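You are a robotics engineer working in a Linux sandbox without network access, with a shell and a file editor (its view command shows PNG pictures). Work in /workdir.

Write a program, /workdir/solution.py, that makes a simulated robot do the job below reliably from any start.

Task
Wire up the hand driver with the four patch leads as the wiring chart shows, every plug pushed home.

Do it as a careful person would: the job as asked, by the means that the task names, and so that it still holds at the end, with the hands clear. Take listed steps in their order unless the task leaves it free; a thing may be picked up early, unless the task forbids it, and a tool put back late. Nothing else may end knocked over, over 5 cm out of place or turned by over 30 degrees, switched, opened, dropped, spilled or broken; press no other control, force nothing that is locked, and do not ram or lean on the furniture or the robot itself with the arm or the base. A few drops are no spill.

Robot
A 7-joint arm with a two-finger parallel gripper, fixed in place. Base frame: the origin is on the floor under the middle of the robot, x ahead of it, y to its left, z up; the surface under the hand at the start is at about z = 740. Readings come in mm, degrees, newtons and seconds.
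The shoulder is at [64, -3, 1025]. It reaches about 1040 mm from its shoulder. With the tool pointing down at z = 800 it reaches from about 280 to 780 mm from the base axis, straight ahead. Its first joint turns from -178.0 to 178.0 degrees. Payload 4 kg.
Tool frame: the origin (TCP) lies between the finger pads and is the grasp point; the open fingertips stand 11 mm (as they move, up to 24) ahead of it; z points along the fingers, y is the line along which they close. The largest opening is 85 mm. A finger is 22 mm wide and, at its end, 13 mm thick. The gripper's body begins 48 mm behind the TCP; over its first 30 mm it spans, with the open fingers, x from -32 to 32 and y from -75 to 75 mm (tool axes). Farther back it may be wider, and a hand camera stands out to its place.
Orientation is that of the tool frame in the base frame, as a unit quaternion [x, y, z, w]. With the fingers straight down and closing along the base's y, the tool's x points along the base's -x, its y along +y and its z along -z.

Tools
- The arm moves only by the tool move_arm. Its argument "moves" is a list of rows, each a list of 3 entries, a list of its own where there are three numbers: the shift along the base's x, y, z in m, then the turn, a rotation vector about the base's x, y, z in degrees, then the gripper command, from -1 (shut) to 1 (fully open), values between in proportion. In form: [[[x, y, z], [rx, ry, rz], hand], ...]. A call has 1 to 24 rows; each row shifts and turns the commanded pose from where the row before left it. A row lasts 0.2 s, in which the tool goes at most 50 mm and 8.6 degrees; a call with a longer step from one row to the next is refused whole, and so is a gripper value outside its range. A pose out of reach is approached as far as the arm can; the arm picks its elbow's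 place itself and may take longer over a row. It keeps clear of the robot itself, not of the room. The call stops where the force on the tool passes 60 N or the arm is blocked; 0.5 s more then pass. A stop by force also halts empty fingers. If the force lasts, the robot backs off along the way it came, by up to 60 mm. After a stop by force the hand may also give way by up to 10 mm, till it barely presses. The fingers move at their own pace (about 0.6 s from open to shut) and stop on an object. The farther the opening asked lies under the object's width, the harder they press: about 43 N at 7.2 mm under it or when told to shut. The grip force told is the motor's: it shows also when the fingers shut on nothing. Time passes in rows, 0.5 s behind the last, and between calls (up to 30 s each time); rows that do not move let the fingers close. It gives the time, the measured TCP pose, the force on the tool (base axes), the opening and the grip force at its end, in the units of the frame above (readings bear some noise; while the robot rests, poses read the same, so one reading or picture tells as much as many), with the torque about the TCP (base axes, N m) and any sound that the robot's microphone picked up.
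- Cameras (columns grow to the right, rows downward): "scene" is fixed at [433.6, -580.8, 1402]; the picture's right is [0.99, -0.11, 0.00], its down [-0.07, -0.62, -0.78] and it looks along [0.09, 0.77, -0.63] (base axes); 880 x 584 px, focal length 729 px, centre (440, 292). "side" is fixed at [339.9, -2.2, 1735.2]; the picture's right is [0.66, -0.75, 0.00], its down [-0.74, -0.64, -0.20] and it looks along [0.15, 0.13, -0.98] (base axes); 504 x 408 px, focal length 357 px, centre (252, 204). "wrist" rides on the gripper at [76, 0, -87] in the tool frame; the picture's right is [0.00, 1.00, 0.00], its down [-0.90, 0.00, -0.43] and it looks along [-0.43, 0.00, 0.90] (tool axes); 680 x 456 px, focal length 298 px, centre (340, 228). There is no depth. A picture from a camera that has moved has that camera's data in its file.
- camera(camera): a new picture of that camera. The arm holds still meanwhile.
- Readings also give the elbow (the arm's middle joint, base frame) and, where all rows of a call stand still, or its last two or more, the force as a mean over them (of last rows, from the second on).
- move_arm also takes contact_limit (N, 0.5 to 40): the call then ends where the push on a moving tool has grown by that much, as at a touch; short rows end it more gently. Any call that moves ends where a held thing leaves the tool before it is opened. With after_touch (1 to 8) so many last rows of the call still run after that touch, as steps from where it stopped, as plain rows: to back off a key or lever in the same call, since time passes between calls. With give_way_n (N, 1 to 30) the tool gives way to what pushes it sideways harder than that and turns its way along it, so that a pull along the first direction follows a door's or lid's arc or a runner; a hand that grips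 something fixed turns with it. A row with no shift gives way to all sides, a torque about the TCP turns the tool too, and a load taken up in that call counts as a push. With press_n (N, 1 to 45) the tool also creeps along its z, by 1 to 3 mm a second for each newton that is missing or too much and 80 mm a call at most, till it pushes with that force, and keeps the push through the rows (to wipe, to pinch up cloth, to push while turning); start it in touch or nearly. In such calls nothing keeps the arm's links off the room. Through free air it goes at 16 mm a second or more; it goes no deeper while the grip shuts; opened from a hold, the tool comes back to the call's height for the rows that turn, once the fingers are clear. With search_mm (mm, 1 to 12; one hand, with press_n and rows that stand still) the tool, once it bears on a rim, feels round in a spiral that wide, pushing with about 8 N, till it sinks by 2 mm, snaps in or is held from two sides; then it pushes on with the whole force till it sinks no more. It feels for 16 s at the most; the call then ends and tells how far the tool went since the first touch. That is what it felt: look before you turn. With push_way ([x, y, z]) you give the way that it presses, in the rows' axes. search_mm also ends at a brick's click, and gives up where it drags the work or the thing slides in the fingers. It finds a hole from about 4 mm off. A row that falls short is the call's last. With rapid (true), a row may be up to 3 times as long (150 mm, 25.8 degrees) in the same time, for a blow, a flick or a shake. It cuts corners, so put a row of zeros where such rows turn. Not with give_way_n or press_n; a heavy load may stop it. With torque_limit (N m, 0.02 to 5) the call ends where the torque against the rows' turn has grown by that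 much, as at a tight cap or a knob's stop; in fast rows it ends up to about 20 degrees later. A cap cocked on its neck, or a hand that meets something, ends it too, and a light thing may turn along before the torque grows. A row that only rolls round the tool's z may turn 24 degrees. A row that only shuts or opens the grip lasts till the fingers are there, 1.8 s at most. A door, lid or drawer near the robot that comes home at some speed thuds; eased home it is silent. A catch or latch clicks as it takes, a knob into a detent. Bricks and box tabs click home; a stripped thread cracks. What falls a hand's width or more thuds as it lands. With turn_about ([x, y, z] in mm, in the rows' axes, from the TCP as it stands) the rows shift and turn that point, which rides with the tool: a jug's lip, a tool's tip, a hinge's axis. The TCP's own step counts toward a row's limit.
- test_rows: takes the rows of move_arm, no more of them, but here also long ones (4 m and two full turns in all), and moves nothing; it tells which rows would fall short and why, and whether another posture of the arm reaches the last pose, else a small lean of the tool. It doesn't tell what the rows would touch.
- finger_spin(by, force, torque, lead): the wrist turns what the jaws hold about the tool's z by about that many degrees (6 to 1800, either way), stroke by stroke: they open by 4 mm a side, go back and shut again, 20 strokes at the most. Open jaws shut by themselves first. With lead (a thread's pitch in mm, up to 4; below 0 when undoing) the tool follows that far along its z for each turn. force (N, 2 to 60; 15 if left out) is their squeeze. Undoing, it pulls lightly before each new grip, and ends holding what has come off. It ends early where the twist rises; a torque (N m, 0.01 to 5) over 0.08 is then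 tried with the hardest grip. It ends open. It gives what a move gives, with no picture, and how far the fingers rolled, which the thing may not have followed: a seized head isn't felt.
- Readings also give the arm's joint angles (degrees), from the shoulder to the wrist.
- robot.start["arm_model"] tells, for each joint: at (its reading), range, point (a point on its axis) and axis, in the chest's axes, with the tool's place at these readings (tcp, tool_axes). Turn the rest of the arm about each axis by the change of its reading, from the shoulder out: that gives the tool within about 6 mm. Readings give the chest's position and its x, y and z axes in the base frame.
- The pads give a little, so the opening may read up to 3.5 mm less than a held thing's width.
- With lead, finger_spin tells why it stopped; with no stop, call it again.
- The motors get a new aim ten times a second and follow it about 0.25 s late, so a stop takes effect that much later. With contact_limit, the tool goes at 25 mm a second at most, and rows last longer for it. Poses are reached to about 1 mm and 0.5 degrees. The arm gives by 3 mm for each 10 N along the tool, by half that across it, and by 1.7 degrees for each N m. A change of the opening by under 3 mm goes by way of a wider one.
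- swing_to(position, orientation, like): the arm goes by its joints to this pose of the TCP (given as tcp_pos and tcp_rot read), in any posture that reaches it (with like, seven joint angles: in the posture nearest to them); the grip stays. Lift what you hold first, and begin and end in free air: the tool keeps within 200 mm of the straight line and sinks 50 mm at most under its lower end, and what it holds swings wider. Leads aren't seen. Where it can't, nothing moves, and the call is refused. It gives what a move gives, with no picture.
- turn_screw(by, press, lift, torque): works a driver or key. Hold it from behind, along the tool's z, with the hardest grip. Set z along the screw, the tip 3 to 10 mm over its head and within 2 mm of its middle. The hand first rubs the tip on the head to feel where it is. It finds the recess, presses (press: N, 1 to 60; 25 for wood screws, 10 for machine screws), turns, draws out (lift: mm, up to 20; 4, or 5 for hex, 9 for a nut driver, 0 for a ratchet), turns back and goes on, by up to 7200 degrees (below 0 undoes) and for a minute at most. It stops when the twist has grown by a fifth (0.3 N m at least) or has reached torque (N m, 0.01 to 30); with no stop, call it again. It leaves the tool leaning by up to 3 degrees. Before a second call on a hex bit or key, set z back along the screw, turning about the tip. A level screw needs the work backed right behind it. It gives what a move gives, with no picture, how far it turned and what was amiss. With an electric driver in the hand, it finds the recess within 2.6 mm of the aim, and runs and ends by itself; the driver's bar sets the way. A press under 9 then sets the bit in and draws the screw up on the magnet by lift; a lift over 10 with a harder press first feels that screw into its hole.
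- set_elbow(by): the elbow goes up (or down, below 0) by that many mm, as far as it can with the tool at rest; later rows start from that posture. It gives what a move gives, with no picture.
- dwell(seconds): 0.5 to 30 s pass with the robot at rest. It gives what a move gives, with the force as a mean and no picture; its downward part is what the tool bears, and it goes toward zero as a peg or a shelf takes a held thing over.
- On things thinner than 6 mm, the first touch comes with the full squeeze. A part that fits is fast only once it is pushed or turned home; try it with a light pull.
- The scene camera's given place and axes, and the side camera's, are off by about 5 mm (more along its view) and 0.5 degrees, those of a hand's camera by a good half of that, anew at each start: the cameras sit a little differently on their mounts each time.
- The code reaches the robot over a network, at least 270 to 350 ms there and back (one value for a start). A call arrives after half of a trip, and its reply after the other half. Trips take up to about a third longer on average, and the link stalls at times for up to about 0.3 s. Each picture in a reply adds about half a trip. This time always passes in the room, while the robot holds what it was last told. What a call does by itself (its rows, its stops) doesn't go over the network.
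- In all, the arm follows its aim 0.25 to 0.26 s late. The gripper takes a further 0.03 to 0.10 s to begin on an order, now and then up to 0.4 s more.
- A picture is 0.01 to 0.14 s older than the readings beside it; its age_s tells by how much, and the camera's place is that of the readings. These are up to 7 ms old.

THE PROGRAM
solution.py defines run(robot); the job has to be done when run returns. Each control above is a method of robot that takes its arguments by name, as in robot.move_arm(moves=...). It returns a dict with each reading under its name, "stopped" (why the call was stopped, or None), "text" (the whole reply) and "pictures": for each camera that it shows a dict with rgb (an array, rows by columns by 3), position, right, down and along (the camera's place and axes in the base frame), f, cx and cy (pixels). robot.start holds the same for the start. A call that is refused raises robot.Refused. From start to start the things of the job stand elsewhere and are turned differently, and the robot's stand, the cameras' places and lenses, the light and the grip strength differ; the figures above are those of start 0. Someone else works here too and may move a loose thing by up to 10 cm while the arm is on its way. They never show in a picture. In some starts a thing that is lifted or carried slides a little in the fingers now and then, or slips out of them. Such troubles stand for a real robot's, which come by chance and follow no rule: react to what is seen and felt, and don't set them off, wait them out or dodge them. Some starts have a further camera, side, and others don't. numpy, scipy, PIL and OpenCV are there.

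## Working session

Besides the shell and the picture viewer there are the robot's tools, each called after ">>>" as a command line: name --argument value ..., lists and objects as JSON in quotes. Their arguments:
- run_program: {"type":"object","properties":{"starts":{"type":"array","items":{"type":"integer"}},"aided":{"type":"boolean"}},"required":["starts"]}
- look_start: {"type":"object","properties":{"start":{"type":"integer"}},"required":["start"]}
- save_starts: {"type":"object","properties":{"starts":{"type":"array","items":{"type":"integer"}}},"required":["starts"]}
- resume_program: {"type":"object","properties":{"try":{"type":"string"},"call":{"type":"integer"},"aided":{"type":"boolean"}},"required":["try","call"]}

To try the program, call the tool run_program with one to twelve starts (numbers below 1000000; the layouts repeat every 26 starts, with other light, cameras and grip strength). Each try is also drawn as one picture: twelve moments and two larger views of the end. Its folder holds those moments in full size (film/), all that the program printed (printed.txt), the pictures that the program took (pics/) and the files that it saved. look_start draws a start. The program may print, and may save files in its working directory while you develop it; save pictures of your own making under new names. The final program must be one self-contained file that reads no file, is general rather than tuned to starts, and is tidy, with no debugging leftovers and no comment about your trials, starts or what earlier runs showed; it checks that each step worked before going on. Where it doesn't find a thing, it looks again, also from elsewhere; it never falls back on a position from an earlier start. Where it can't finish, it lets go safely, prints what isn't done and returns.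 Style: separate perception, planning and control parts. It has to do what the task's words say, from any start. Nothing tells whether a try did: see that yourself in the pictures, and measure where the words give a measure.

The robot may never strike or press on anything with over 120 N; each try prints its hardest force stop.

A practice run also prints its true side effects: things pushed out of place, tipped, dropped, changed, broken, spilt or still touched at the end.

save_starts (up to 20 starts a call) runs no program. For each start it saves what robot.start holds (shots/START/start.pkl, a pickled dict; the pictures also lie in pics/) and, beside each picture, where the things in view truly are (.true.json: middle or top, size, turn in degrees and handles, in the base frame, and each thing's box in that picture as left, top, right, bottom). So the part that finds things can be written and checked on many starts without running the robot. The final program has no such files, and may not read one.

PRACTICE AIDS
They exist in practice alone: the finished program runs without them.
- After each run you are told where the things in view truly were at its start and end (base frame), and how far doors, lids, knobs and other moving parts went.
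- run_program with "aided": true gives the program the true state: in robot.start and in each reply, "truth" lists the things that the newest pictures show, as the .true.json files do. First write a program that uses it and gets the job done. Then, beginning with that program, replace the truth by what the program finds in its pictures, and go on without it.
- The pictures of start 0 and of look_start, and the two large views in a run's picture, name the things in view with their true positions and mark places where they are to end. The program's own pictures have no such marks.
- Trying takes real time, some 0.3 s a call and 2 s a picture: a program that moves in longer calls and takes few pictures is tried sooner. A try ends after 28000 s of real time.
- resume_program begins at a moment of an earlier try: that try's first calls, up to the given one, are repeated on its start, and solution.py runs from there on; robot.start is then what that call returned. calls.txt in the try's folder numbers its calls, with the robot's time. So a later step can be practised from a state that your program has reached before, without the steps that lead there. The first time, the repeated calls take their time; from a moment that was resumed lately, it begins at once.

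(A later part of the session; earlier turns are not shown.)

```bash
cd /workdir && sed -n 1,480p main.py
```

```text
"""Wire up the hand driver with four patch leads.

Units are mm, degrees and newtons, in the base frame. A plug's frame has its
origin in the middle of the plug's body and its x along the pin.
"""
from collections import Counter, defaultdict
from dataclasses import dataclass, field
from functools import cache, cached_property
from itertools import permutations, product

import cv2
import numpy as np
from scipy import ndimage, sparse
from scipy.optimize import least_squares
from scipy.sparse.csgraph import dijkstra
from scipy.spatial import cKDTree
from scipy.spatial.transform import Rotation
from scipy.special import expit

# ------------------------------------------------------------------ equipment

# The wiring chart: the two sockets that each lead joins.
CHART = {
    "red": ("power supply 24 V", "hand driver POWER"),
    "yellow": ("stop box OUT", "hand driver STOP"),
    "black": ("hand driver WRIST", "force sensor WRIST"),
    "blue": ("hand driver NET", "computer ROBOT"),
}
WANTED = {name for pair in CHART.values() for name in pair}
# The labelled sockets: place along the row of boxes (to the left) and kind of plug.
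SOCKETS = {
    "power supply 12 V": (430, "red"),
    "power supply 24 V": (370, "red"),
    "stop box OUT": (273, "yellow"),
    "hand driver POWER": (170, "red"),
    "hand driver STOP": (113, "yellow"),
    "hand driver WRIST": (57, "black"),
    "hand driver NET": (0, "blue"),
    "force sensor TIP": (-78, "black"),
    "force sensor WRIST": (-132, "black"),
    "computer ROBOT": (-207, "blue"),
    "computer LAB": (-267, "blue"),
}
HOLE_AREA = {"red": 33.0, "yellow": 43.0, "black": 15.0, "blue": 118.0}
PIN_LENGTH = {"red": 10.0, "yellow": 30.0, "black": 14.0, "blue": 13.0}
TABLE_Z = 740.0
SOCKET_HEIGHT, PLUG_AXIS_HEIGHT = 36.0, 37.4
BOX_HEIGHT, BOX_SETBACK = 77.0, 35.0
TEAL_BOX_AT, YELLOW_BOX_AT = -105.0, 273.0
BODY_HALF = np.array([15.0, 8.0, 8.0])
BODY_ROUNDING = 2.5
BOOT_LENGTH, BOOT_RADII = 10.0, (5.0, 3.0)
CABLE_LENGTH, CABLE_RADIUS, CABLE_STEP = 378.0, 2.2, 3.0
UP = np.array([0.0, 0.0, 1.0])


def turn(yaw=0.0, pitch=0.0, roll=0.0):
    return Rotation.from_euler("ZYX", [yaw, pitch, roll], degrees=True).as_matrix()


def unit(vector):
    return vector / np.linalg.norm(vector)


def wrap(angle):
    return (angle + 180.0) % 360.0 - 180.0


@dataclass
class Pose:
    at: np.ndarray
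    axes: np.ndarray

    def point(self, local):
        return np.asarray(local, float) @ self.axes.T + self.at

    def local(self, point):
        return (np.asarray(point, float) - self.at) @ self.axes

    def __matmul__(self, other):
        return Pose(self.point(other.at), self.axes @ other.axes)

    def inverse(self):
        return Pose(-self.at @ self.axes, self.axes.T)

    def shifted(self, shift):
        return Pose(self.at + shift, self.axes)

    def nudged(self, change):
        """Shift and turn about the pose's own axes."""
        return self @ Pose(change[:3], Rotation.from_rotvec(change[3:], degrees=True).as_matrix())

    @property
    def angles(self):
        return Rotation.from_matrix(self.axes).as_euler("ZYX", degrees=True)


class Trouble(Exception):
    """A step did not work; obstacles are places that the fingers should keep away from next time."""

    def __init__(self, reason, obstacles=()):
        super().__init__(reason)
        self.obstacles = list(obstacles)


# ----------------------------------------------------------------- perception

FINGER_ROW = 268
CIRCLE = np.array([[np.cos(a), np.sin(a)] for a in np.linspace(0, 2 * np.pi, 24, endpoint=False)])


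class View:
    """One picture with its camera's geometry."""

    def __init__(self, picture, mount=np.zeros(6)):
        self.picture = picture
        axes = np.array([picture[name] for name in ("right", "down", "along")], float).T
        given = Pose(np.array(picture["position"], float), Rotation.from_matrix(axes).as_matrix())
        self.pose = given.nudged(mount)
        self.f = picture["f"]
        self.centre = np.array([picture["cx"], picture["cy"]])
        self.rgb = picture["rgb"]

    def project(self, points):
        local = self.pose.local(points)
        return self.centre + self.f * local[..., :2] / np.maximum(local[..., 2:], 1.0)

    def ray(self, pixel):
        flat = (np.asarray(pixel, float) - self.centre) / self.f
        return np.concatenate([flat, np.ones_like(flat[..., :1])], -1) @ self.pose.axes.T

    def at_height(self, pixel, z):
        ray = self.ray(pixel)
        return self.pose.at + ray * (z - self.pose.at[2]) / np.minimum(ray[..., 2:], -1e-3)

    def sample(self, image, points, outside=np.nan):
        pixel = (self.project(points) - 0.5).astype(np.float32)
        return cv2.remap(image, pixel[..., 0], pixel[..., 1], cv2.INTER_LINEAR, borderValue=outside)

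    @cached_property
    def balanced(self):
        """The picture scaled so that the table top is a neutral 1."""
        table = np.median(self.rgb[:200:4, ::4].reshape(-1, 3), axis=0)
        return (self.rgb / np.maximum(table, 1.0)).astype(np.float32)

    def contrast(self, colour):
        """An image that is high on a lead of this colour and low on the table."""
        weights = {"red": (-1, 0.6, 0.4), "yellow": (-0.5, -0.5, 1), "blue": (0.8, 0.2, -1), "black": (0.3, 0.5, 0.2)}
        return 1.0 - self.balanced @ np.array(weights[colour], np.float32)

    @cached_property
    def likeness(self):
        """For each colour an image that goes from 0 to 1 with how much a pixel looks like it."""
        red, green, blue = cv2.split(cv2.GaussianBlur(self.balanced, (0, 0), 0.6))
        high, low = np.maximum(np.maximum(red, green), blue), np.minimum(np.minimum(red, green), blue)
        top = high + 0.05
        light = np.minimum(cv2.morphologyEx((red + green + blue) / 3, cv2.MORPH_CLOSE, np.ones((61, 61))), 1.2)
        margins = {
            "red": ((red - green) / top - 0.4, 0.25 - (green - blue) / top),
            "yellow": ((green - blue) / top - 0.3, 2 * (green / top - 0.5), (red - 0.9 * green) / top),
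            "blue": ((blue - red) / top - 0.35, (blue - green) / top - 0.2),
            "teal": ((green - red) / top - 0.25, 0.22 - abs(blue - green) / top),
            "black": (0.7 * (0.52 - high / np.maximum(light, 0.01)), 0.3 - (high - low) / top),
        }
        return {colour: np.clip(0.5 + 3 * np.min(tests, 0), 0, 1) for colour, tests in margins.items()}

    def mask(self, colour):
        mask = self.likeness[colour] > 0.5
        if colour != "black":
            return mask
        # The top of a black plug may shine inside its dark rim.
        return ndimage.binary_fill_holes(mask) & (self.likeness[colour] > 0.05)

    def shows(self, points):
        """Which points are in the picture, clear of the fingers."""
        pixels = self.project(points)
        return (pixels > 1).all(-1) & (pixels < [self.rgb.shape[1] - 1, FINGER_ROW]).all(-1)


def guess_row(view):
    """A rough frame of the row of boxes (x into the sockets) from the two coloured boxes."""
    places = []
    for colour in ("teal", "yellow"):
        mask = cv2.morphologyEx(view.mask(colour).astype(np.uint8), cv2.MORPH_CLOSE, np.ones((5, 5)))
        mask = cv2.morphologyEx(mask, cv2.MORPH_OPEN, np.ones((7, 7)))
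        _, _, stats, centres = cv2.connectedComponentsWithStats(mask)
        blobs = []
        for area, centre in zip(stats[1:, cv2.CC_STAT_AREA], centres[1:]):
            place = view.at_height(centre, TABLE_Z + 0.7 * BOX_HEIGHT)
            if 1500 < area * (view.pose.local(place)[2] / view.f) ** 2 < 25000:
                blobs.append(place)
        places.append(blobs)
    span = YELLOW_BOX_AT - TEAL_BOX_AT
    pairs = [(abs(np.linalg.norm(b - a) - span), a, b) for a in places[0] for b in places[1]]
    if not pairs or min(pair[0] for pair in pairs) > 45:
        return None
    _, teal, yellow = min(pairs, key=lambda pair: pair[0])
    left = unit(yellow - teal)
    middle = Pose((teal + yellow) / 2, turn(np.degrees(np.arctan2(-left[0], left[1]))))
    origin = middle.point([-BOX_SETBACK, -(YELLOW_BOX_AT + TEAL_BOX_AT) / 2, 0])
    return Pose(np.array([origin[0], origin[1], TABLE_Z + SOCKET_HEIGHT]), middle.axes)


def centre_hole(view, grey, place, axes):
    """Centre and area of a dark hole in a plain light plate near this place, or None."""
    u, v = np.meshgrid(*[np.arange(-10, 10.01, 0.25)] * 2)
    inner = (abs(u) < 8.5) & (abs(v) < 7)
    plate = ~inner & (abs(v) < 9)
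    for _ in range(3):
        patch = view.sample(grey, place + u[..., None] * axes[:, 1] + v[..., None] * axes[:, 2])
        if np.isnan(patch).any():
            return None
        light, dark = np.median(patch[plate]), np.median(patch[np.hypot(u, v) < 1.2])
        if dark > 0.6 * light:
            return None
        weight = np.clip((0.85 * light - patch) / (0.75 * light - 0.9 * dark), 0, 1) * inner
        place = place + ((weight * u).sum() * axes[:, 1] + (weight * v).sum() * axes[:, 2]) / weight.sum()
    if patch[plate].std() > 0.12 * light:
        return None
    return place, weight.sum() / 16


def find_holes(view, row):
    """Socket holes in a picture, as (place at the sockets' height, area)."""
    grey = view.rgb.astype(np.float32).mean(2)
    smooth = cv2.GaussianBlur(grey, (0, 0), 0.7)
    spots = smooth < 0.62 * cv2.morphologyEx(smooth, cv2.MORPH_CLOSE, np.ones((21, 21)))
    _, _, stats, centres = cv2.connectedComponentsWithStats(spots.astype(np.uint8))
    holes = []
    for (_, _, width, height, area), centre in zip(stats[1:], centres[1:]):
        place = view.at_height(centre + 0.5, row.at[2])
        if area >= 5 and max(width, height) < 60 and abs(row.local(place)[0]) < 70:
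            hole = centre_hole(view, grey, place, row.axes)
            if hole:
                holes.append((view.at_height(view.project(hole[0]), row.at[2]), hole[1]))
    return holes


def name_holes(holes, row):
    """The socket's name (or None) for each hole, by the pattern of spacings and hole sizes."""
    names = list(SOCKETS)
    pattern = np.array([[0, SOCKETS[name][0], 0] for name in names], float)
    places = np.array([place for place, _ in holes]).reshape(-1, 3)
    sizes = np.array([HOLE_AREA[SOCKETS[name][1]] for name in names])
    alike = abs(np.log(np.array([area for _, area in holes])[:, None] / sizes)) < 0.45
    best_score, best = 0.0, [None] * len(holes)
    for hole, socket in zip(*np.nonzero(alike)):
        for skew in np.arange(-12, 12.1, 0.75):
            axes = turn(skew) @ row.axes
            trial = Pose(places[hole] - axes @ pattern[socket], axes)
            miss = np.linalg.norm(places[:, None] - trial.point(pattern), axis=2)
            fit = np.maximum(1 - miss / 12, 0) * alike
            if fit.max(1).sum() > best_score:
                best_score = fit.max(1).sum()
                best = [names[line.argmax()] if line.max() > 0 else None for line in fit]
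    return best


def adjust_row(sightings, row):
    """Solve the row's frame, each socket's place and the camera's mounting error together.

    A sighting is (picture, socket name, pixel).
    """
    names = sorted({name for _, name, _ in sightings})
    given = [View(picture) for picture, _, _ in sightings]

    def unpack(x):
        frame = Pose(row.at + x[6:9], turn(x[9]) @ row.axes)
        offsets = x[10:].reshape(-1, 3)
        return frame, {name: frame.point(off + [0, SOCKETS[name][0], 0]) for name, off in zip(names, offsets)}

    def errors(x):
        places = unpack(x)[1]
        mount = Pose(np.zeros(3), np.eye(3)).nudged(x[:6])
        pixels = []
        for view, (_, name, pixel) in zip(given, sightings):
            local = mount.local(view.pose.local(places[name]))
            pixels.append(view.centre + view.f * local[:2] / local[2] - pixel)
        return np.concatenate([np.ravel(pixels) / 0.15, x[:3] / 3, x[3:6] / 0.4, x[10:] / 0.3])

    x = least_squares(errors, np.zeros(10 + 3 * len(names)), x_scale="jac").x
    solved = least_squares(errors, x, x_scale="jac", loss="soft_l1", f_scale=2.0)
    frame, places = unpack(solved.x)
    return frame, places, solved.x[:6], 0.15 * np.median(abs(solved.fun[:2 * len(sightings)]))


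def ring(x, radius):
    return np.column_stack([np.full(len(CIRCLE), x), radius * CIRCLE])


def plug_parts(view, plug):
    """Points, in the plug's frame, whose hulls in this picture are its body, boot and cable stub."""
    sight = unit(plug.local(view.pose.at))
    across = unit(np.cross(sight, view.pose.axes[:, 0] @ plug.axes))
    disc = BODY_ROUNDING * CIRCLE @ np.array([across, np.cross(sight, across)])
    body = ((CORNERS * (BODY_HALF - BODY_ROUNDING))[:, None] + disc).reshape(-1, 3)
    back = -BODY_HALF[0] - BOOT_LENGTH
    boot = np.vstack([ring(-BODY_HALF[0], BOOT_RADII[0]), ring(back, BOOT_RADII[1])])
    return body, boot, np.vstack([ring(back + 1, 2.3), ring(back - 12, 3.0)])


def paint(view, points):
    """A mask of the convex hull of these points."""
    image = np.zeros(view.rgb.shape[:2], np.uint8)
    hull = cv2.convexHull(np.clip((view.project(points) - 0.5) * 8, -1e6, 1e6).astype(np.int32))
    return cv2.fillConvexPoly(image, hull, 1, shift=3).view(bool)


def silhouette(view, plug):
    body, boot, _ = plug_parts(view, plug)
    return paint(view, plug.point(body)) | paint(view, plug.point(boot))


def outline(view, plug):
    """Points of the plug's outline, in its frame, with their outward normals in the picture."""
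    rims = []
    for part in plug_parts(view, plug):
        pixels = view.project(plug.point(part))
        hull = cv2.convexHull(pixels.astype(np.float32), returnPoints=False)[:, 0]
        hull = np.append(hull, hull[0])
        rims.append((part[hull], pixels[hull]))
    points, normals = [], []
    for index, (corners, pixels) in enumerate(rims[:2]):
        sides = np.diff(pixels, axis=0)
        run = np.append(0, np.cumsum(np.hypot(*sides.T)))
        steps = np.arange(0, run[-1], 1.5)
        side = sides[np.searchsorted(run, steps, side="right") - 1]
        point = np.column_stack([np.interp(steps, run, axis) for axis in corners.T])
        seen = view.project(plug.point(point))
        normal = side[:, ::-1] * [1, -1] / np.hypot(*side.T)[:, None]
        normal *= np.sign(((seen - pixels.mean(0)) * normal).sum(1))[:, None]
        free = (seen > 3).all(1) & (seen < np.array(view.rgb.shape[1::-1]) - 3).all(1)
        for _, other in rims[:index] + rims[index + 1:]:
            polygon = other.astype(np.float32)
            free &= np.array([cv2.pointPolygonTest(polygon, tuple(p), True) < -1.2 for p in seen])
        points.append(point[free])
        normals.append(normal[free])
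    return np.vstack(points), np.vstack(normals)


def find_edges(image, pixels, normals, reach):
    """Where the image falls most steeply along each normal, and by how much."""
    steps = np.arange(-reach - 1, reach + 1.01, 0.25)
    spots = pixels[:, None] + steps[:, None] * normals[:, None] - 0.5
    values = ndimage.map_coordinates(image, [spots[..., 1], spots[..., 0]], mode="nearest", prefilter=False)
    fall, steps = values[:, :-4] - values[:, 4:], steps[2:-2]
    peak = np.clip((fall * np.exp(-0.25 * (steps / reach) ** 2)).argmax(1), 1, len(steps) - 2)
    before, top, after = (fall[np.arange(len(peak)), peak + k] for k in (-1, 0, 1))
    fine = np.clip(0.5 * (before - after) / np.minimum(before - 2 * top + after, -1e-6), -1, 1)
    return steps[peak] + 0.25 * fine, top


EDGE_INSET_PX, EDGE_INSET_MM = 0.2, 0.25
FLAT = (30, 30, 0.01, 0.01, 0.01, 30)
LOOSE = (30, 30, 3, 4, 4, 30)
ALONG = (10, 1, 0.01, 0.01, 0.01, 2)
BETWEEN_FINGERS = (3, 0.7, 3, 0.1, 5, 0.1)


def fit_plug(views, colour, guess, freedom, reaches=(6, 4, 2, 2), keep=None):
    """Fit the plug's outline to the pictures' edges; gives its pose and the share of edges that agree.

    freedom is how far the pose may be expected to differ from the guess, along and about its axes.
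    """
    images = [view.contrast(colour) for view in views]
    change = np.zeros(6)
    for reach in reaches:
        plug, matches, count = guess.nudged(change), [], 0
        for view, image in zip(views, images):
            points, normals = outline(view, plug)
            if keep:
                points, normals = points[keep(points)], normals[keep(points)]
            if len(points) < 8:
                return guess, 0.0
            pixels = view.project(plug.point(points))
            offset, fall = find_edges(image, pixels, normals, reach)
            clear = fall > max(0.25 * np.median(fall), 0.015)
            inset = EDGE_INSET_PX + EDGE_INSET_MM * view.f / view.pose.local(plug.at)[2]
            edges = pixels + normals * (offset + inset)[:, None]
            matches.append((view, points[clear], normals[clear], edges[clear]))
            count += len(points)

        def misses(x):
            moved = guess.nudged(x)
            return np.concatenate([((view.project(moved.point(points)) - edges) * normals).sum(1)
                                   for view, points, normals, edges in matches])

        def errors(x):
            miss, scale = misses(x), reach / 5
            return np.append(np.sign(miss) * np.sqrt(np.log1p((miss / scale) ** 2)), x / freedom)

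        change = least_squares(errors, change, max_nfev=15).x
    return guess.nudged(change), np.count_nonzero(abs(misses(change)) < 0.7) / count


def table_area(view, row):
    """The part of a wrist picture that shows the table before the boxes, clear of the fingers."""
    rows, columns = np.indices(view.rgb.shape[:2])
    local = row.local(view.at_height(np.stack([columns, rows], -1) + 0.5, row.at[2] - SOCKET_HEIGHT))
    return (local[..., 0] < -2) & (local[..., 0] > -420) & (rows < FINGER_ROW)


def in_picture(view, plug):
    ends = view.project(plug.point([[-32, 0, 0], [22, 0, 0]]))
    return (ends > 2).all() and (ends < np.array(view.rgb.shape[1::-1]) - 2).all()


def find_plugs(view, colour, row, plugged, least_score=1.1):
    """The plugs of this colour that lie on the table, best seen first."""
    whole = view.mask(colour)
    mask = whole & table_area(view, row)
    for plug in plugged:
        mask &= ~ndimage.binary_dilation(silhouette(view, plug), iterations=2)
    height = row.at[2] - SOCKET_HEIGHT + BODY_HALF[2]
    found = []
    for _ in range(6):
        depth = cv2.GaussianBlur(cv2.distanceTransform(mask.astype(np.uint8), cv2.DIST_L2, 5), (0, 0), 1.5)
        seed = np.array(np.unravel_index(depth.argmax(), depth.shape)[::-1])
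        place = view.at_height(seed + 0.5, height)
        scale = view.pose.local(place)[2] / view.f
        if depth.max() * scale < 4.5:
            break
        near = np.zeros(mask.shape, np.uint8)
        cv2.circle(near, tuple(map(int, seed)), int(20 / scale), 1, -1)
        core = (depth > 0.6 * depth.max()) & near.view(bool)
        place = view.at_height(np.argwhere(core).mean(0)[::-1] + 0.5, height)
        trials = [Pose(place, turn(yaw)) for yaw in range(-180, 180, 12)]
        plug = max(trials, key=lambda trial: plug_likeness(view, whole, trial))
        plug, agree = fit_plug([view], colour, plug, FLAT, reaches=(4, 3, 2))
        score = plug_likeness(view, whole, plug) + agree
        if score > least_score and in_picture(view, plug):
            found.append((score, plug))
            mask &= ~ndimage.binary_dilation(silhouette(view, plug), iterations=2)
        mask &= ~ndimage.binary_dilation(core, iterations=3)
    return [plug for _, plug in sorted(found, key=lambda item: -item[0])]


def unknown(plugs, known):
    return [new for new in plugs if all(np.linalg.norm(new.at - old.at) > 14 for old in known)]


def find_again(view, colour, row, plugged, plug):
    """A lying plug in a closer picture, or None."""
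    followed, agree = fit_plug([view], colour, plug, FLAT, reaches=(8, 5, 3, 2))
    if agree > 0.7 and plug_likeness(view, view.mask(colour), followed) > 0.5:
        return followed
    return next((seen for seen in find_plugs(view, colour, row, plugged) if np.linalg.norm(seen.at - plug.at) < 15), None)


def find_held(view, colour, expected, freedom, reaches):
    """Like fit_plug, by the edges that the fingers leave in sight."""
    def in_sight(points):
        return (abs(points[:, 1]) < 6) | ((points[:, 0] < -12) & (points[:, 2] < -4))

    return fit_plug([view], colour, expected, freedom, reaches, keep=in_sight)


def find_seated(view, colour, seat):
    """The plug in or just before a socket, or None."""
    mask, ahead = view.mask(colour), seat.axes[:, 0]
    trials = [seat.shifted(-out * ahead) for out in range(0, int(PIN_LENGTH[colour]), 2)]
    plug = max(trials, key=lambda trial: rear_likeness(view, mask, trial))
    if rear_likeness(view, mask, plug) < 0.5:
        return None
    plug, agree = fit_plug([view], colour, plug, ALONG, reaches=(4, 3, 2), keep=lambda points: points[:, 0] < -5)
    return plug if agree > 0.4 else None


def rear_likeness(view, mask, plug):
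    """About 1 where the mask has the back of a body that narrows into a boot."""
    solid = np.vstack([np.mgrid[-13:-4:2, -5:6:2, 8:9].reshape(3, -1).T, np.mgrid[-24:-16:1, -1:2, 0:1].reshape(3, -1).T])
    behind = np.array([[x, y, 0] for x in (-23, -21, -19.5) for y in (-8, -7, 7, 8)])
    share = [view.sample(mask.view(np.uint8), plug.point(part)[None], 0).mean() for part in (solid, behind)]
    return share[0] - 0.6 * share[1]


def plug_likeness(view, mask, plug):
    """About 1 where the mask has a body, a boot behind it, and nothing round it or at the pin."""
    body = np.mgrid[-13:14:3.25, -6:7:3, 5:6].reshape(3, -1).T
```

```bash
cd /workdir && sed -n 480,930p main.py
```

```text
    body = np.mgrid[-13:14:3.25, -6:7:3, 5:6].reshape(3, -1).T
    boot = np.mgrid[-32:-17:2, -1:2, 0:1].reshape(3, -1).T
    sight = plug.local(view.pose.at)
    width = 11 + 7 * abs(sight[1] / sight[2])
    length = 18 + 7 * abs(sight[0] / sight[2])
    beside = np.array([[x, y, 0] for x in range(-12, 13, 3) for y in (-width, width)])
    ahead = np.array([[length + x, y, 0] for x in (0, 3, 6) for y in (-1, 0, 1)])
    image = mask.view(np.uint8)
    share = [view.sample(image, plug.point(part)[None], 0).mean() for part in (body, boot, beside, ahead)]
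    return 0.6 * share[0] + 0.4 * share[1] - 0.5 * share[2] - 0.3 * share[3]


def cable_end(plug):
    return plug.point([-BODY_HALF[0] - BOOT_LENGTH, 0, 0])


def cable_heights(run, first, second, table_z):
    """How a cable sinks from its plugs to the table; run is the way along it from the first."""
    floor = table_z + CABLE_RADIUS
    droop = [(plug.at[2] - floor) * np.cos(np.clip(way / (40 + 2.7 * (plug.at[2] - floor)), 0, 1) * np.pi / 2) ** 2
             for plug, way in ((first, run), (second, run[-1] - run))]
    return floor + np.maximum(*droop)


def way_along(points):
    return np.append(0, np.cumsum(np.linalg.norm(np.diff(points, axis=0), axis=1)))


def cheapest_path(cost, start, end):
    """The pixels, as (column, row), of the cheapest path through a cost image."""
    height, width = cost.shape
    index = np.arange(cost.size).reshape(cost.shape)
    links = []
    for down, right in ((0, 1), (1, 0), (1, 1), (1, -1)):
        here = index[:height - down, max(-right, 0):width - max(right, 0)].ravel()
        there = here + down * width + right
        links.append(((cost.flat[here] + cost.flat[there]) * np.hypot(down, right), here, there))
    weights, here, there = map(np.concatenate, zip(*links))
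    start, end = (index[tuple(np.clip(p[::-1], 0, [height - 1, width - 1]).astype(int))] for p in (start, end))
    graph = sparse.csr_matrix((weights, (here, there)), shape=(cost.size, cost.size))
    before = dijkstra(graph, directed=False, indices=end, return_predecessors=True)[1]
    path = [start]
    while path[-1] != end:
        path.append(before[path[-1]])
    return np.column_stack(np.unravel_index(path, cost.shape)[::-1]) + 0.5


def trace_cable(view, colour, row, first, second):
    """A cable's course from its first plug to its second; it may pass under others or leave the picture."""
    cost = 1 + 250 * (1 - view.likeness[colour] * table_area(view, row)) ** 4
    hidden = np.any([view.mask(other) for other in CHART if other != colour], 0) & table_area(view, row)
    cost[hidden] = np.minimum(cost[hidden], 50)
    cost[0] = cost[:, 0] = cost[:, -1] = 10
    path = cheapest_path(cost[:FINGER_ROW], view.project(cable_end(first)), view.project(cable_end(second)))
    path = ndimage.gaussian_filter1d(path, 2.0, axis=0, mode="nearest")
    table_z = row.at[2] - SOCKET_HEIGHT
    heights = cable_heights(way_along(view.at_height(path, table_z)), first, second, table_z)
    course = view.at_height(path, heights[:, None])
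    run = way_along(course)
    return np.column_stack([np.interp(np.arange(0, run[-1] + 4, CABLE_STEP), run, axis) for axis in course.T])


def follow_cable(view, colour, course):
    """The parts of a known course that a closer picture shows, moved sideways onto the cable in it."""
    pixels = view.project(course)
    heading = np.gradient(ndimage.gaussian_filter1d(pixels, 2.0, axis=0, mode="nearest"), axis=0)
    normals = heading[:, ::-1] * [1, -1] / np.maximum(np.hypot(*heading.T), 1e-6)[:, None]
    offsets = np.arange(-20.0, 20.1)
    spots = view.at_height(pixels[:, None] + offsets[:, None] * normals[:, None], course[:, 2, None, None])
    seen = view.sample(cv2.GaussianBlur(view.likeness[colour], (0, 0), 1.2), spots, 0.0) * view.shows(spots)
    bend = 0.08 * (offsets[:, None] - offsets) ** 2
    total, choices = np.zeros(len(offsets)), []
    for line in seen:
        choices.append((total + bend).argmin(1))
        total = (total + bend).min(1) - line + (offsets / 50) ** 2
    picks = [total.argmin()]
    for choice in choices[:0:-1]:
        picks.append(choice[picks[-1]])
    chosen = np.arange(len(course)), picks[::-1]
    return spots[chosen][seen[chosen] > 0.35]


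def passes_over(view, course, other):
    """The crossings, as an index along each cable, at which the first is the upper: its colour is not interrupted."""
    def change(line, first, last):
        shades = view.sample(view.balanced, line[None], 0.0)[0]
        usual = np.median(shades[max(first - 10, 0):last + 10], 0)
        return np.linalg.norm(shades[max(first - 1, 0):last + 1] - usual, axis=1).max()

    distance, nearest = cKDTree(view.project(other)).query(view.project(course))
    crossings = ndimage.find_objects(ndimage.label((distance < 2) & view.shows(course))[0])
    return [((part.start + part.stop) // 2, int(nearest[part].mean())) for part, in crossings
            if change(course, part.start, part.stop) < 0.8 * change(other, nearest[part].min(), nearest[part].max() + 1)]


# ------------------------------------------------------------------- planning

TOOL_DOWN = np.diag([-1.0, 1.0, -1.0])
FINGER_REACH, FINGER_HALF_WIDTH, FINGER_THICKNESS = 23.8, 11.0, 13.0
APPROACH_GAP = 23.0
# Places along the plug for the fingers' middle, with their drawback: to push it in, or only to shift it.
PUSH_GRIPS = {-2.5: 0.0, -7.0: 0.2, 1.0: 0.4, -11.0: 0.6}
SHIFT_GRIPS = {-2.5: 0.0, 7.0: 0.3, 13.0: 0.8, -11.0: 0.3, -17.0: 0.8}
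BOOT_GRIP = -28.0
CABLE_GRIPS = (18, 30, 45, 60, 80, 100, 130, 160)
# Places along a hemmed-in plug where the open fingers may come down, to slide to its middle from there.
LANDINGS = (13.0, 20.0, 27.0, 35.0, 43.0, -20.0, -28.0, -36.0)
# How far the fingertips go under a plug's axis: with nothing beside it, to pass over cables, if it sags in its socket.
DEEP, SHALLOW, DROOP = 5.2, 2.2, 13.0
SHIFT_RISE = 20.0
OWN_CABLE = 185.0
# Corners of the hand in the tool frame: fingers, their links, the body and the camera.
HAND = np.vstack([CORNERS * half + middle for half, middle in (
    ((11, 26, 19), (0, 0, 5)), ((19.5, 22, 13), (0, 0, -35)), ((14, 46, 12), (0, 0, -30)),
    ((19.5, 68, 22), (0, 0, -68)), ((37, 30, 30), (0, 0, -78)), ((22, 22, 20), (86, 0, -98)))])
NOTHING = np.zeros((0, 3))


def attitude(yaw, lean):
    """Tool axes with the fingers pointing down, leaning forward, and the camera behind them."""
    return turn(yaw, -lean) @ TOOL_DOWN


def fingertips(tool):
    return tool.point([[0, side * (APPROACH_GAP + FINGER_THICKNESS) / 2, FINGER_REACH] for side in (-1, 1)])


def level(plug, along=0.0):
    """A level frame at this place along the plug."""
    return Pose(plug.point([along, 0, 0]), turn(plug.angles[0]))


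def bend_cable(first, second, table_z, second_held=True, pieces=20):
    """The course of a springy cable between two plugs, and the heading it gives the second."""
    start, end = cable_end(first), cable_end(second)
    leave = np.radians(first.angles[0] + 180)
    sweep = -np.pi * (1 if first.local(second.at)[1] > 0 else -1)
    arrive = np.radians(second.angles[0])
    arrive += 2 * np.pi * np.round((leave + sweep - arrive) / (2 * np.pi))

    def trace(headings):
        steps = np.column_stack([np.cos(headings), np.sin(headings)]) * CABLE_LENGTH / pieces
        return start[:2] + np.vstack([[0, 0], np.cumsum(steps, 0)])

    def strain(headings):
        ends = [1.4 * (headings[0] - leave), (1.4 if second_held else 0.2) * (headings[-1] - arrive)]
        return np.concatenate([ends, np.diff(headings), 0.1 * (trace(headings)[-1] - end[:2])])

    headings = least_squares(strain, np.linspace(leave, arrive, pieces), max_nfev=40).x
    run = np.arange(0, CABLE_LENGTH, CABLE_STEP)
    course = [np.interp(run, np.linspace(0, CABLE_LENGTH, pieces + 1), axis) for axis in trace(headings).T]
    return np.column_stack(course + [cable_heights(run, first, second, table_z)]), np.degrees(headings[-1])


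def plug_points(plug, colour):
    body = np.mgrid[-15:16:5, -8:9:4, 8:9].reshape(3, -1).T
    ends = [[x, 0, 3] for x in np.arange(-24, BODY_HALF[0] + PIN_LENGTH[colour] + 1, 3)]
    return plug.point(np.vstack([body, ends]))


@dataclass
class Clutter:
    """Points of the cables and plugs that lie about, and how well their places are known."""
    cables: np.ndarray
    plugs: np.ndarray
    blur: float

    @classmethod
    def of(cls, course, plugs, blur):
        points = [plug_points(plug, SOCKETS[name][1]) for name, plug in plugs.items()]
        return cls(course, np.vstack([NOTHING] + points), blur)

    def __add__(self, other):
        return Clutter(np.vstack([self.cables, other.cables]), np.vstack([self.plugs, other.plugs]), self.blur)

    def above(self, z):
        return Clutter(self.cables[self.cables[:, 2] > z], self.plugs[self.plugs[:, 2] > z], self.blur)

    def nearness(self, points, frame, half_length, half_width):
        """From 0 to 1: whether any of the points is over this rectangle."""
        outside = (abs(frame.local(points)[:, :2]) - [half_length, half_width]).max(1)
        return float(expit(-outside.min(initial=np.inf) / self.blur))

    def hindrance(self, frame, tips_z):
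        """What it costs to bring the fingertips down to this height on both sides of a frame's x."""
        raised, stiff = self.above(tips_z).cables, self.above(tips_z + 17).cables
        slot = APPROACH_GAP / 2 + 1
        outside = slot + FINGER_THICKNESS
        zones = ((8, self.plugs, outside), (5, self.cables, BODY_HALF[1]), (3, raised, slot),
                 (5, stiff, outside), (1, raised, outside), (0.4, self.cables, outside))
        return sum(cost * self.nearness(points, frame, FINGER_HALF_WIDTH + 2, width) for cost, points, width in zones)

    def over_front(self, plug, colour, along):
        """How far the plug has to be drawn back from under cables that cross it ahead of the fingers."""
        x, y, _ = level(plug).local(self.cables).T
        tip = BODY_HALF[0] + PIN_LENGTH[colour]
        crossing = x[(abs(y) < 6) & (x > along) & (x < tip + 2)]
        return tip + 8 - crossing.min() if len(crossing) else 0.0

    def push_costs(self, plug, colour, table_z):
        """The hindrance for each of the grips that serve to push the plug in."""
        return np.array([self.hindrance(level(plug, along), table_z + 7) + bool(self.over_front(plug, colour, along))
                         for along in PUSH_GRIPS])


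@dataclass
class Scene:
    """The leads as last seen: lying plugs by their socket, cables by colour, and crossings by (upper, lower)."""
    lying: dict = field(default_factory=dict)
    courses: dict = field(default_factory=dict)
    crossings: dict = field(default_factory=dict)

    def twists(self):
        """For any two leads that are wound round each other, pairs of (earlier, later) sockets.

        The plugs next to the twist go first, the upper one before the lower, lest the twist be drawn up against them.
        """
        orders = {}
        for pair in self.crossings:
            if pair[::-1] in self.crossings and pair < pair[::-1]:
                reach = {}
                for colour, other in permutations(pair):
                    places = [(index, 0) for index, _ in self.crossings[colour, other]]
                    places += [(index, 40) for _, index in self.crossings[other, colour]]
                    for name, end in zip(CHART[colour], (0, len(self.courses[colour]))):
                        reach[name] = sum(min((CABLE_STEP * abs(index - end), under) for index, under in places))
                ranked = sorted(reach, key=reach.get)
                orders[pair] = [(earlier, later) for rank, earlier in enumerate(ranked[:2]) for later in ranked[rank + 1:]]
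        return orders


@dataclass
class Grip:
    """How to fetch a plug: where along it the fingers come down, where they shut, and how the tool leans."""
    landing: float
    along: float
    lean: float


class Planner:
    """Chooses grips and the order of work, given the row of boxes and the arm's size."""

    def __init__(self, row, sockets, start):
        self.row, self.sockets = row, sockets
        self.table_z = row.at[2] - SOCKET_HEIGHT
        joints = np.array(start["arm_model"]["point"], float)
        self.shoulder = joints[1] + start["chest position"]
        self.hand_length = np.linalg.norm(joints[5] - start["arm_model"]["tcp"])
        stretch = np.linalg.norm(joints[3] - joints[1]) + np.linalg.norm(joints[5] - joints[3])
        self.reach = (0.36 * stretch, 0.97 * stretch)

    def seat(self, name):
        """The pose of a plug that is home in this socket."""
        return Pose(self.sockets[name] + self.row.axes @ [-BODY_HALF[0], 0, PLUG_AXIS_HEIGHT - SOCKET_HEIGHT], self.row.axes)

    def ends(self, colour, lying, plugged):
        """A lead's plugs by socket, as far as their places are known."""
        known = [name for name in CHART[colour] if name in plugged or name in lying]
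        return {name: self.seat(name) if name in plugged else lying[name] for name in known}

    def over_row(self, back, along, height, yaw=0.0, lean=0.0):
        place = self.row.point([-back, along, height - SOCKET_HEIGHT])
        return self.within_reach(Pose(place, attitude(self.row.angles[0] + yaw, lean)))

    def wrist(self, tool):
        return tool.point([0, 0, -self.hand_length]) - self.shoulder

    def reach_margin(self, tool):
        distance = np.linalg.norm(self.wrist(tool))
        return min(distance - self.reach[0], self.reach[1] - distance)

    def within_reach(self, tool):
        """The pose, moved level toward or away from the shoulder as far as the arm needs."""
        wrist = self.wrist(tool)
        distance = np.clip(np.linalg.norm(wrist), self.reach[0] + 15, self.reach[1] - 10)
        out = np.sqrt(max(distance ** 2 - wrist[2] ** 2, 0.0)) - np.hypot(*wrist[:2])
        return tool.shifted(out * unit(wrist * [1, 1, 0]))

    def box_margin(self, tool):
        """How far the hand stays from the boxes and the stop button."""
        x, _, z = (self.row.local(tool.point(HAND)) + SOCKET_HEIGHT * UP).T
        return min(np.maximum(-x, z - BOX_HEIGHT).min(), np.maximum(10 - x, z - BOX_HEIGHT - 25).min())

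    def grip(self, frame, lean, depth, facing=0.0):
        """The tool's pose for a grip across a level frame's x, with the fingertips this far under it."""
        axes = attitude(frame.angles[0] + facing, lean)
        tips = frame.at + (FINGER_HALF_WIDTH * abs(np.sin(np.radians(lean))) - depth) * UP
        return Pose(tips - FINGER_REACH * axes[:, 2], axes)

    def strain(self, tool):
        """Under 1 for a pose that the arm takes with ease and clear of the boxes."""
        wrist = self.wrist(tool)
        heading = np.degrees(np.arctan2(-tool.axes[0, 1], tool.axes[1, 1]) - np.arctan2(wrist[1], wrist[0]))
        margins = [self.reach_margin(tool) / 12, (self.box_margin(tool) - 1) / 3, (115 - abs(wrap(heading - 25))) / 8]
        return float(np.exp(-np.clip(margins, -5, 20)).sum())

    def upright_grip(self, frame, depth, facing=0.0):
        """The most upright of the grips at this frame that the arm takes with ease."""
        tools = [(self.grip(frame, lean, depth, facing), lean) for lean in (-20, -10, 0, 5, 10, 18, 25)]
        return min(tools, key=lambda item: 5 * self.strain(item[0]) + abs(item[1]) / 40)[0]

    def lean_for(self, plug, name, along=-2.5):
        """The lean that suits both picking the plug up and pushing it in, or None."""
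        frames = level(plug, along), level(self.seat(name), along)
        costs = {lean: max(self.strain(self.grip(frame, lean, DEEP)) for frame in frames) for lean in (5, 8, 12, 16, 20, 25)}
        lean = min(costs, key=lambda lean: costs[lean] + abs(lean - 12) / 60)
        return lean if costs[lean] < 1 else None

    def push_grip(self, plug, name, clutter, may_slide):
        """The best grip for fetching the plug as it lies, with its hindrance."""
        costs = clutter.push_costs(plug, SOCKETS[name][1], self.table_z) + list(PUSH_GRIPS.values())
        options = [(cost, along, along) for cost, along in zip(costs, PUSH_GRIPS)]
        if may_slide:
            stiff = clutter.above(self.table_z + 24).hindrance(level(plug, -2.5), self.table_z + 7)
            options += [(3.5 + abs(landing) / 40 + stiff + clutter.hindrance(level(plug, landing), self.table_z + 7), landing, -2.5)
                        for landing in LANDINGS]
        for cost, landing, along in sorted(options):
            lean = self.lean_for(plug, name, along)
            if lean is not None and self.strain(self.grip(level(plug, landing), lean, DEEP)) < 1:
                return Grip(landing, along, lean), cost
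        return None, np.inf

    def top_view(self, plug):
        """A tool pose with the camera high and nearly straight over the plug."""
        return self.within_reach(Pose(plug.at + self.row.axes @ [58, 0, 130], attitude(self.row.angles[0], 0)))

    def pair_up(self, colour, plugs, plugged):
        """Which lying plug goes to which free socket, so that the lead is not crossed over itself."""
        free = [name for name in CHART[colour] if name not in plugged]
        plugs = plugs[:len(free)]
        if len(plugs) == 2:
            left = sum(plug.axes[:, 1] for plug in plugs) + 1.2 * self.row.axes[:, 1]
            plugs = sorted(plugs, key=lambda plug: -plug.at @ left)
        elif plugs:
            free.sort(key=lambda name: np.linalg.norm(self.sockets[name] - plugs[0].at))
        return dict(zip(free, plugs))

    def foresee(self, colour, lying, done):
        """A lead's plugs, by socket, and its course, once those for the sockets in done are in."""
        ends = self.ends(colour, lying, done)
        if len(ends) < 2:
            return ends, NOTHING
        first, second = sorted(ends, key=lambda name: name not in done)
        swings = first in done and first in lying and second not in done
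        course, heading = bend_cable(ends[first], ends[second], self.table_z, second_held=not swings)
        if swings:
            ends[second] = Pose(ends[second].at, turn(heading))
        return ends, course

    def next_socket(self, scene, plugged, twists, setbacks):
        """The socket to serve next: upper leads first, and little cable laid over plugs still to be fetched."""
        order = [(earlier, later) for pairs in twists.values() for earlier, later in pairs if earlier in scene.lying]

        @cache
        def lead(colour, fresh):
            if not fresh:
                ends = self.ends(colour, scene.lying, plugged)
                return ends, Clutter.of(scene.courses[colour], ends, 2.5)
            ends, course = self.foresee(colour, scene.lying, plugged | fresh)
            return ends, Clutter.of(course, ends, 5.0)

        @cache
        def awkward(name, fresh):
            plug = lead(SOCKETS[name][1], fresh)[0][name]
            skew = wrap(plug.angles[0] - self.row.angles[0])
            return (skew / 70) ** 2 + (4 if self.lean_for(plug, name) is None else 0)

        @cache
        def hindered(name, fresh, other, other_fresh):
            colour = SOCKETS[name][1]
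            costs = lead(other, other_fresh)[1].push_costs(lead(colour, fresh)[0][name], colour, self.table_z)
            loose = len(set(CHART[other]) - plugged - other_fresh)
            return costs + (loose if (other, colour) in scene.crossings else 0)

        def step_cost(name, done):
            fresh = {colour: done & set(names) for colour, names in CHART.items()}
            own = SOCKETS[name][1]
            costs = sum(hindered(name, fresh[own], other, fresh[other]) for other in CHART if other != own)
            cost = awkward(name, fresh[own]) + (costs + list(PUSH_GRIPS.values())).min()
            cost += 3 * sum(later == name and earlier not in done for earlier, later in order)
            return cost if done else cost + 1.5 * setbacks[name]

        @cache
        def best(done):
            options = [(step_cost(name, done) + best(done | {name})[0], name) for name in scene.lying if name not in done]
            return min(options, default=(0.0, None))

        log("plan", best(frozenset()), [(name, step_cost(name, frozenset())) for name in scene.lying], scene.crossings, order)
        return best(frozenset())[1]

    def shift_grips(self, plug, course):
        """Places to take hold of a lead for shifting its plug: frame, depth of the fingertips, drawback."""
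        grips = [(level(plug, along), SHALLOW, drawback) for along, drawback in SHIFT_GRIPS.items()]
        for index in (int(run / CABLE_STEP) for run in CABLE_GRIPS):
            if index + 3 < len(course):
                x, y, _ = course[index - 3] - course[index + 3]
                place = np.append(course[index, :2], self.table_z + CABLE_RADIUS)
                grips.append((Pose(place, turn(np.degrees(np.arctan2(y, x)))), 0.4, 3 + index / 15))
        return grips

    def shift_for(self, plug, name, course, clutter, partner, tries):
        """How to move a plug that is covered or out of the way to a better place.

        Gives the tool's two poses and how far to lift between them. After tries in vain, the choice varies more.
        """
        colour, chance = SOCKETS[name][1], np.random.default_rng(tries)
        clutter = Clutter(clutter.cables, clutter.plugs, 2.0)
        wary = Clutter(clutter.cables, clutter.plugs, 5.0)
        holds = []
        for frame, depth, drawback in self.shift_grips(plug, course):
            tips_z = frame.at[2] - depth + 1
            cost = drawback + clutter.hindrance(frame, tips_z) + min(1.5 * tries, 6) * chance.random()
            for facing in (0, 180):
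                tool = self.upright_grip(frame, depth, facing)
                if self.strain(tool) < 1.5:
                    holds.append((cost + facing / 180, frame, tips_z, tool))
        options = []
        skew = wrap(self.row.angles[0] - plug.angles[0])
        for cost, frame, tips_z, tool in sorted(holds, key=lambda item: item[0])[:4]:
            on_body = frame.at[2] > self.table_z + 2 * CABLE_RADIUS
            rise = SHIFT_RISE if on_body and not clutter.over_front(plug, colour, -BODY_HALF[0]) else 1.0
            in_the_way = clutter.above(self.table_z + rise - 3)
            turns = (0, skew / 2, np.clip(skew, -100, 100)) if on_body else (0,)
            bearings = range(0, 360, 30) if on_body else range(140, 221, 20)
            for way, bearing, yaw in product((0, 20, 35, 50, 75), bearings, turns):
                def moved(pose, share=1.0):
                    change = Pose(share * way * turn(bearing)[:, 0], turn(share * yaw))
                    return frame @ change @ frame.inverse() @ pose

                spot = moved(plug)
                if (way or yaw) and (partner is None or np.linalg.norm(partner.at - spot.at) < 0.8 * CABLE_LENGTH):
                    sweep = max(clutter.hindrance(moved(frame), tips_z),
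                                *(in_the_way.hindrance(moved(frame, share), tips_z) for share in (0.25, 0.5, 0.75)))
                    left = wary.push_costs(spot, colour, self.table_z).min() + (wrap(skew - yaw) / 70) ** 2
                    effort = way / 50 * (1 - min(tries, 4) / 2) + min(tries, 3) * chance.random()
                    options.append((cost + sweep + left + effort, spot, tool, moved(tool), rise))
        rated = [(cost + (6 if self.lean_for(spot, name) is None else 0), tool, goal, rise)
                 for cost, spot, tool, goal, rise in options if self.strain(goal) < 1.5]
        if not rated:
            raise Trouble("the plug lies where the hand cannot get at it")
        return min(rated, key=lambda item: item[0])[1:]


# -------------------------------------------------------------------- control

POSTURE = [-20, 20, -50, 85, -160, -75, -30]
# With the hand nearly in line with the forearm, the wrist can turn over in little room.
FOLDED, FOLDED_WRIST_OVER = [-23, -3, -50, 119, -140, -27, -58], [-23, -3, -50, 119, 40, 27, 122]
SAFE_HEIGHT = 150.0
CARRY_RISE = 20.0
READY_BACK = 80.0
```

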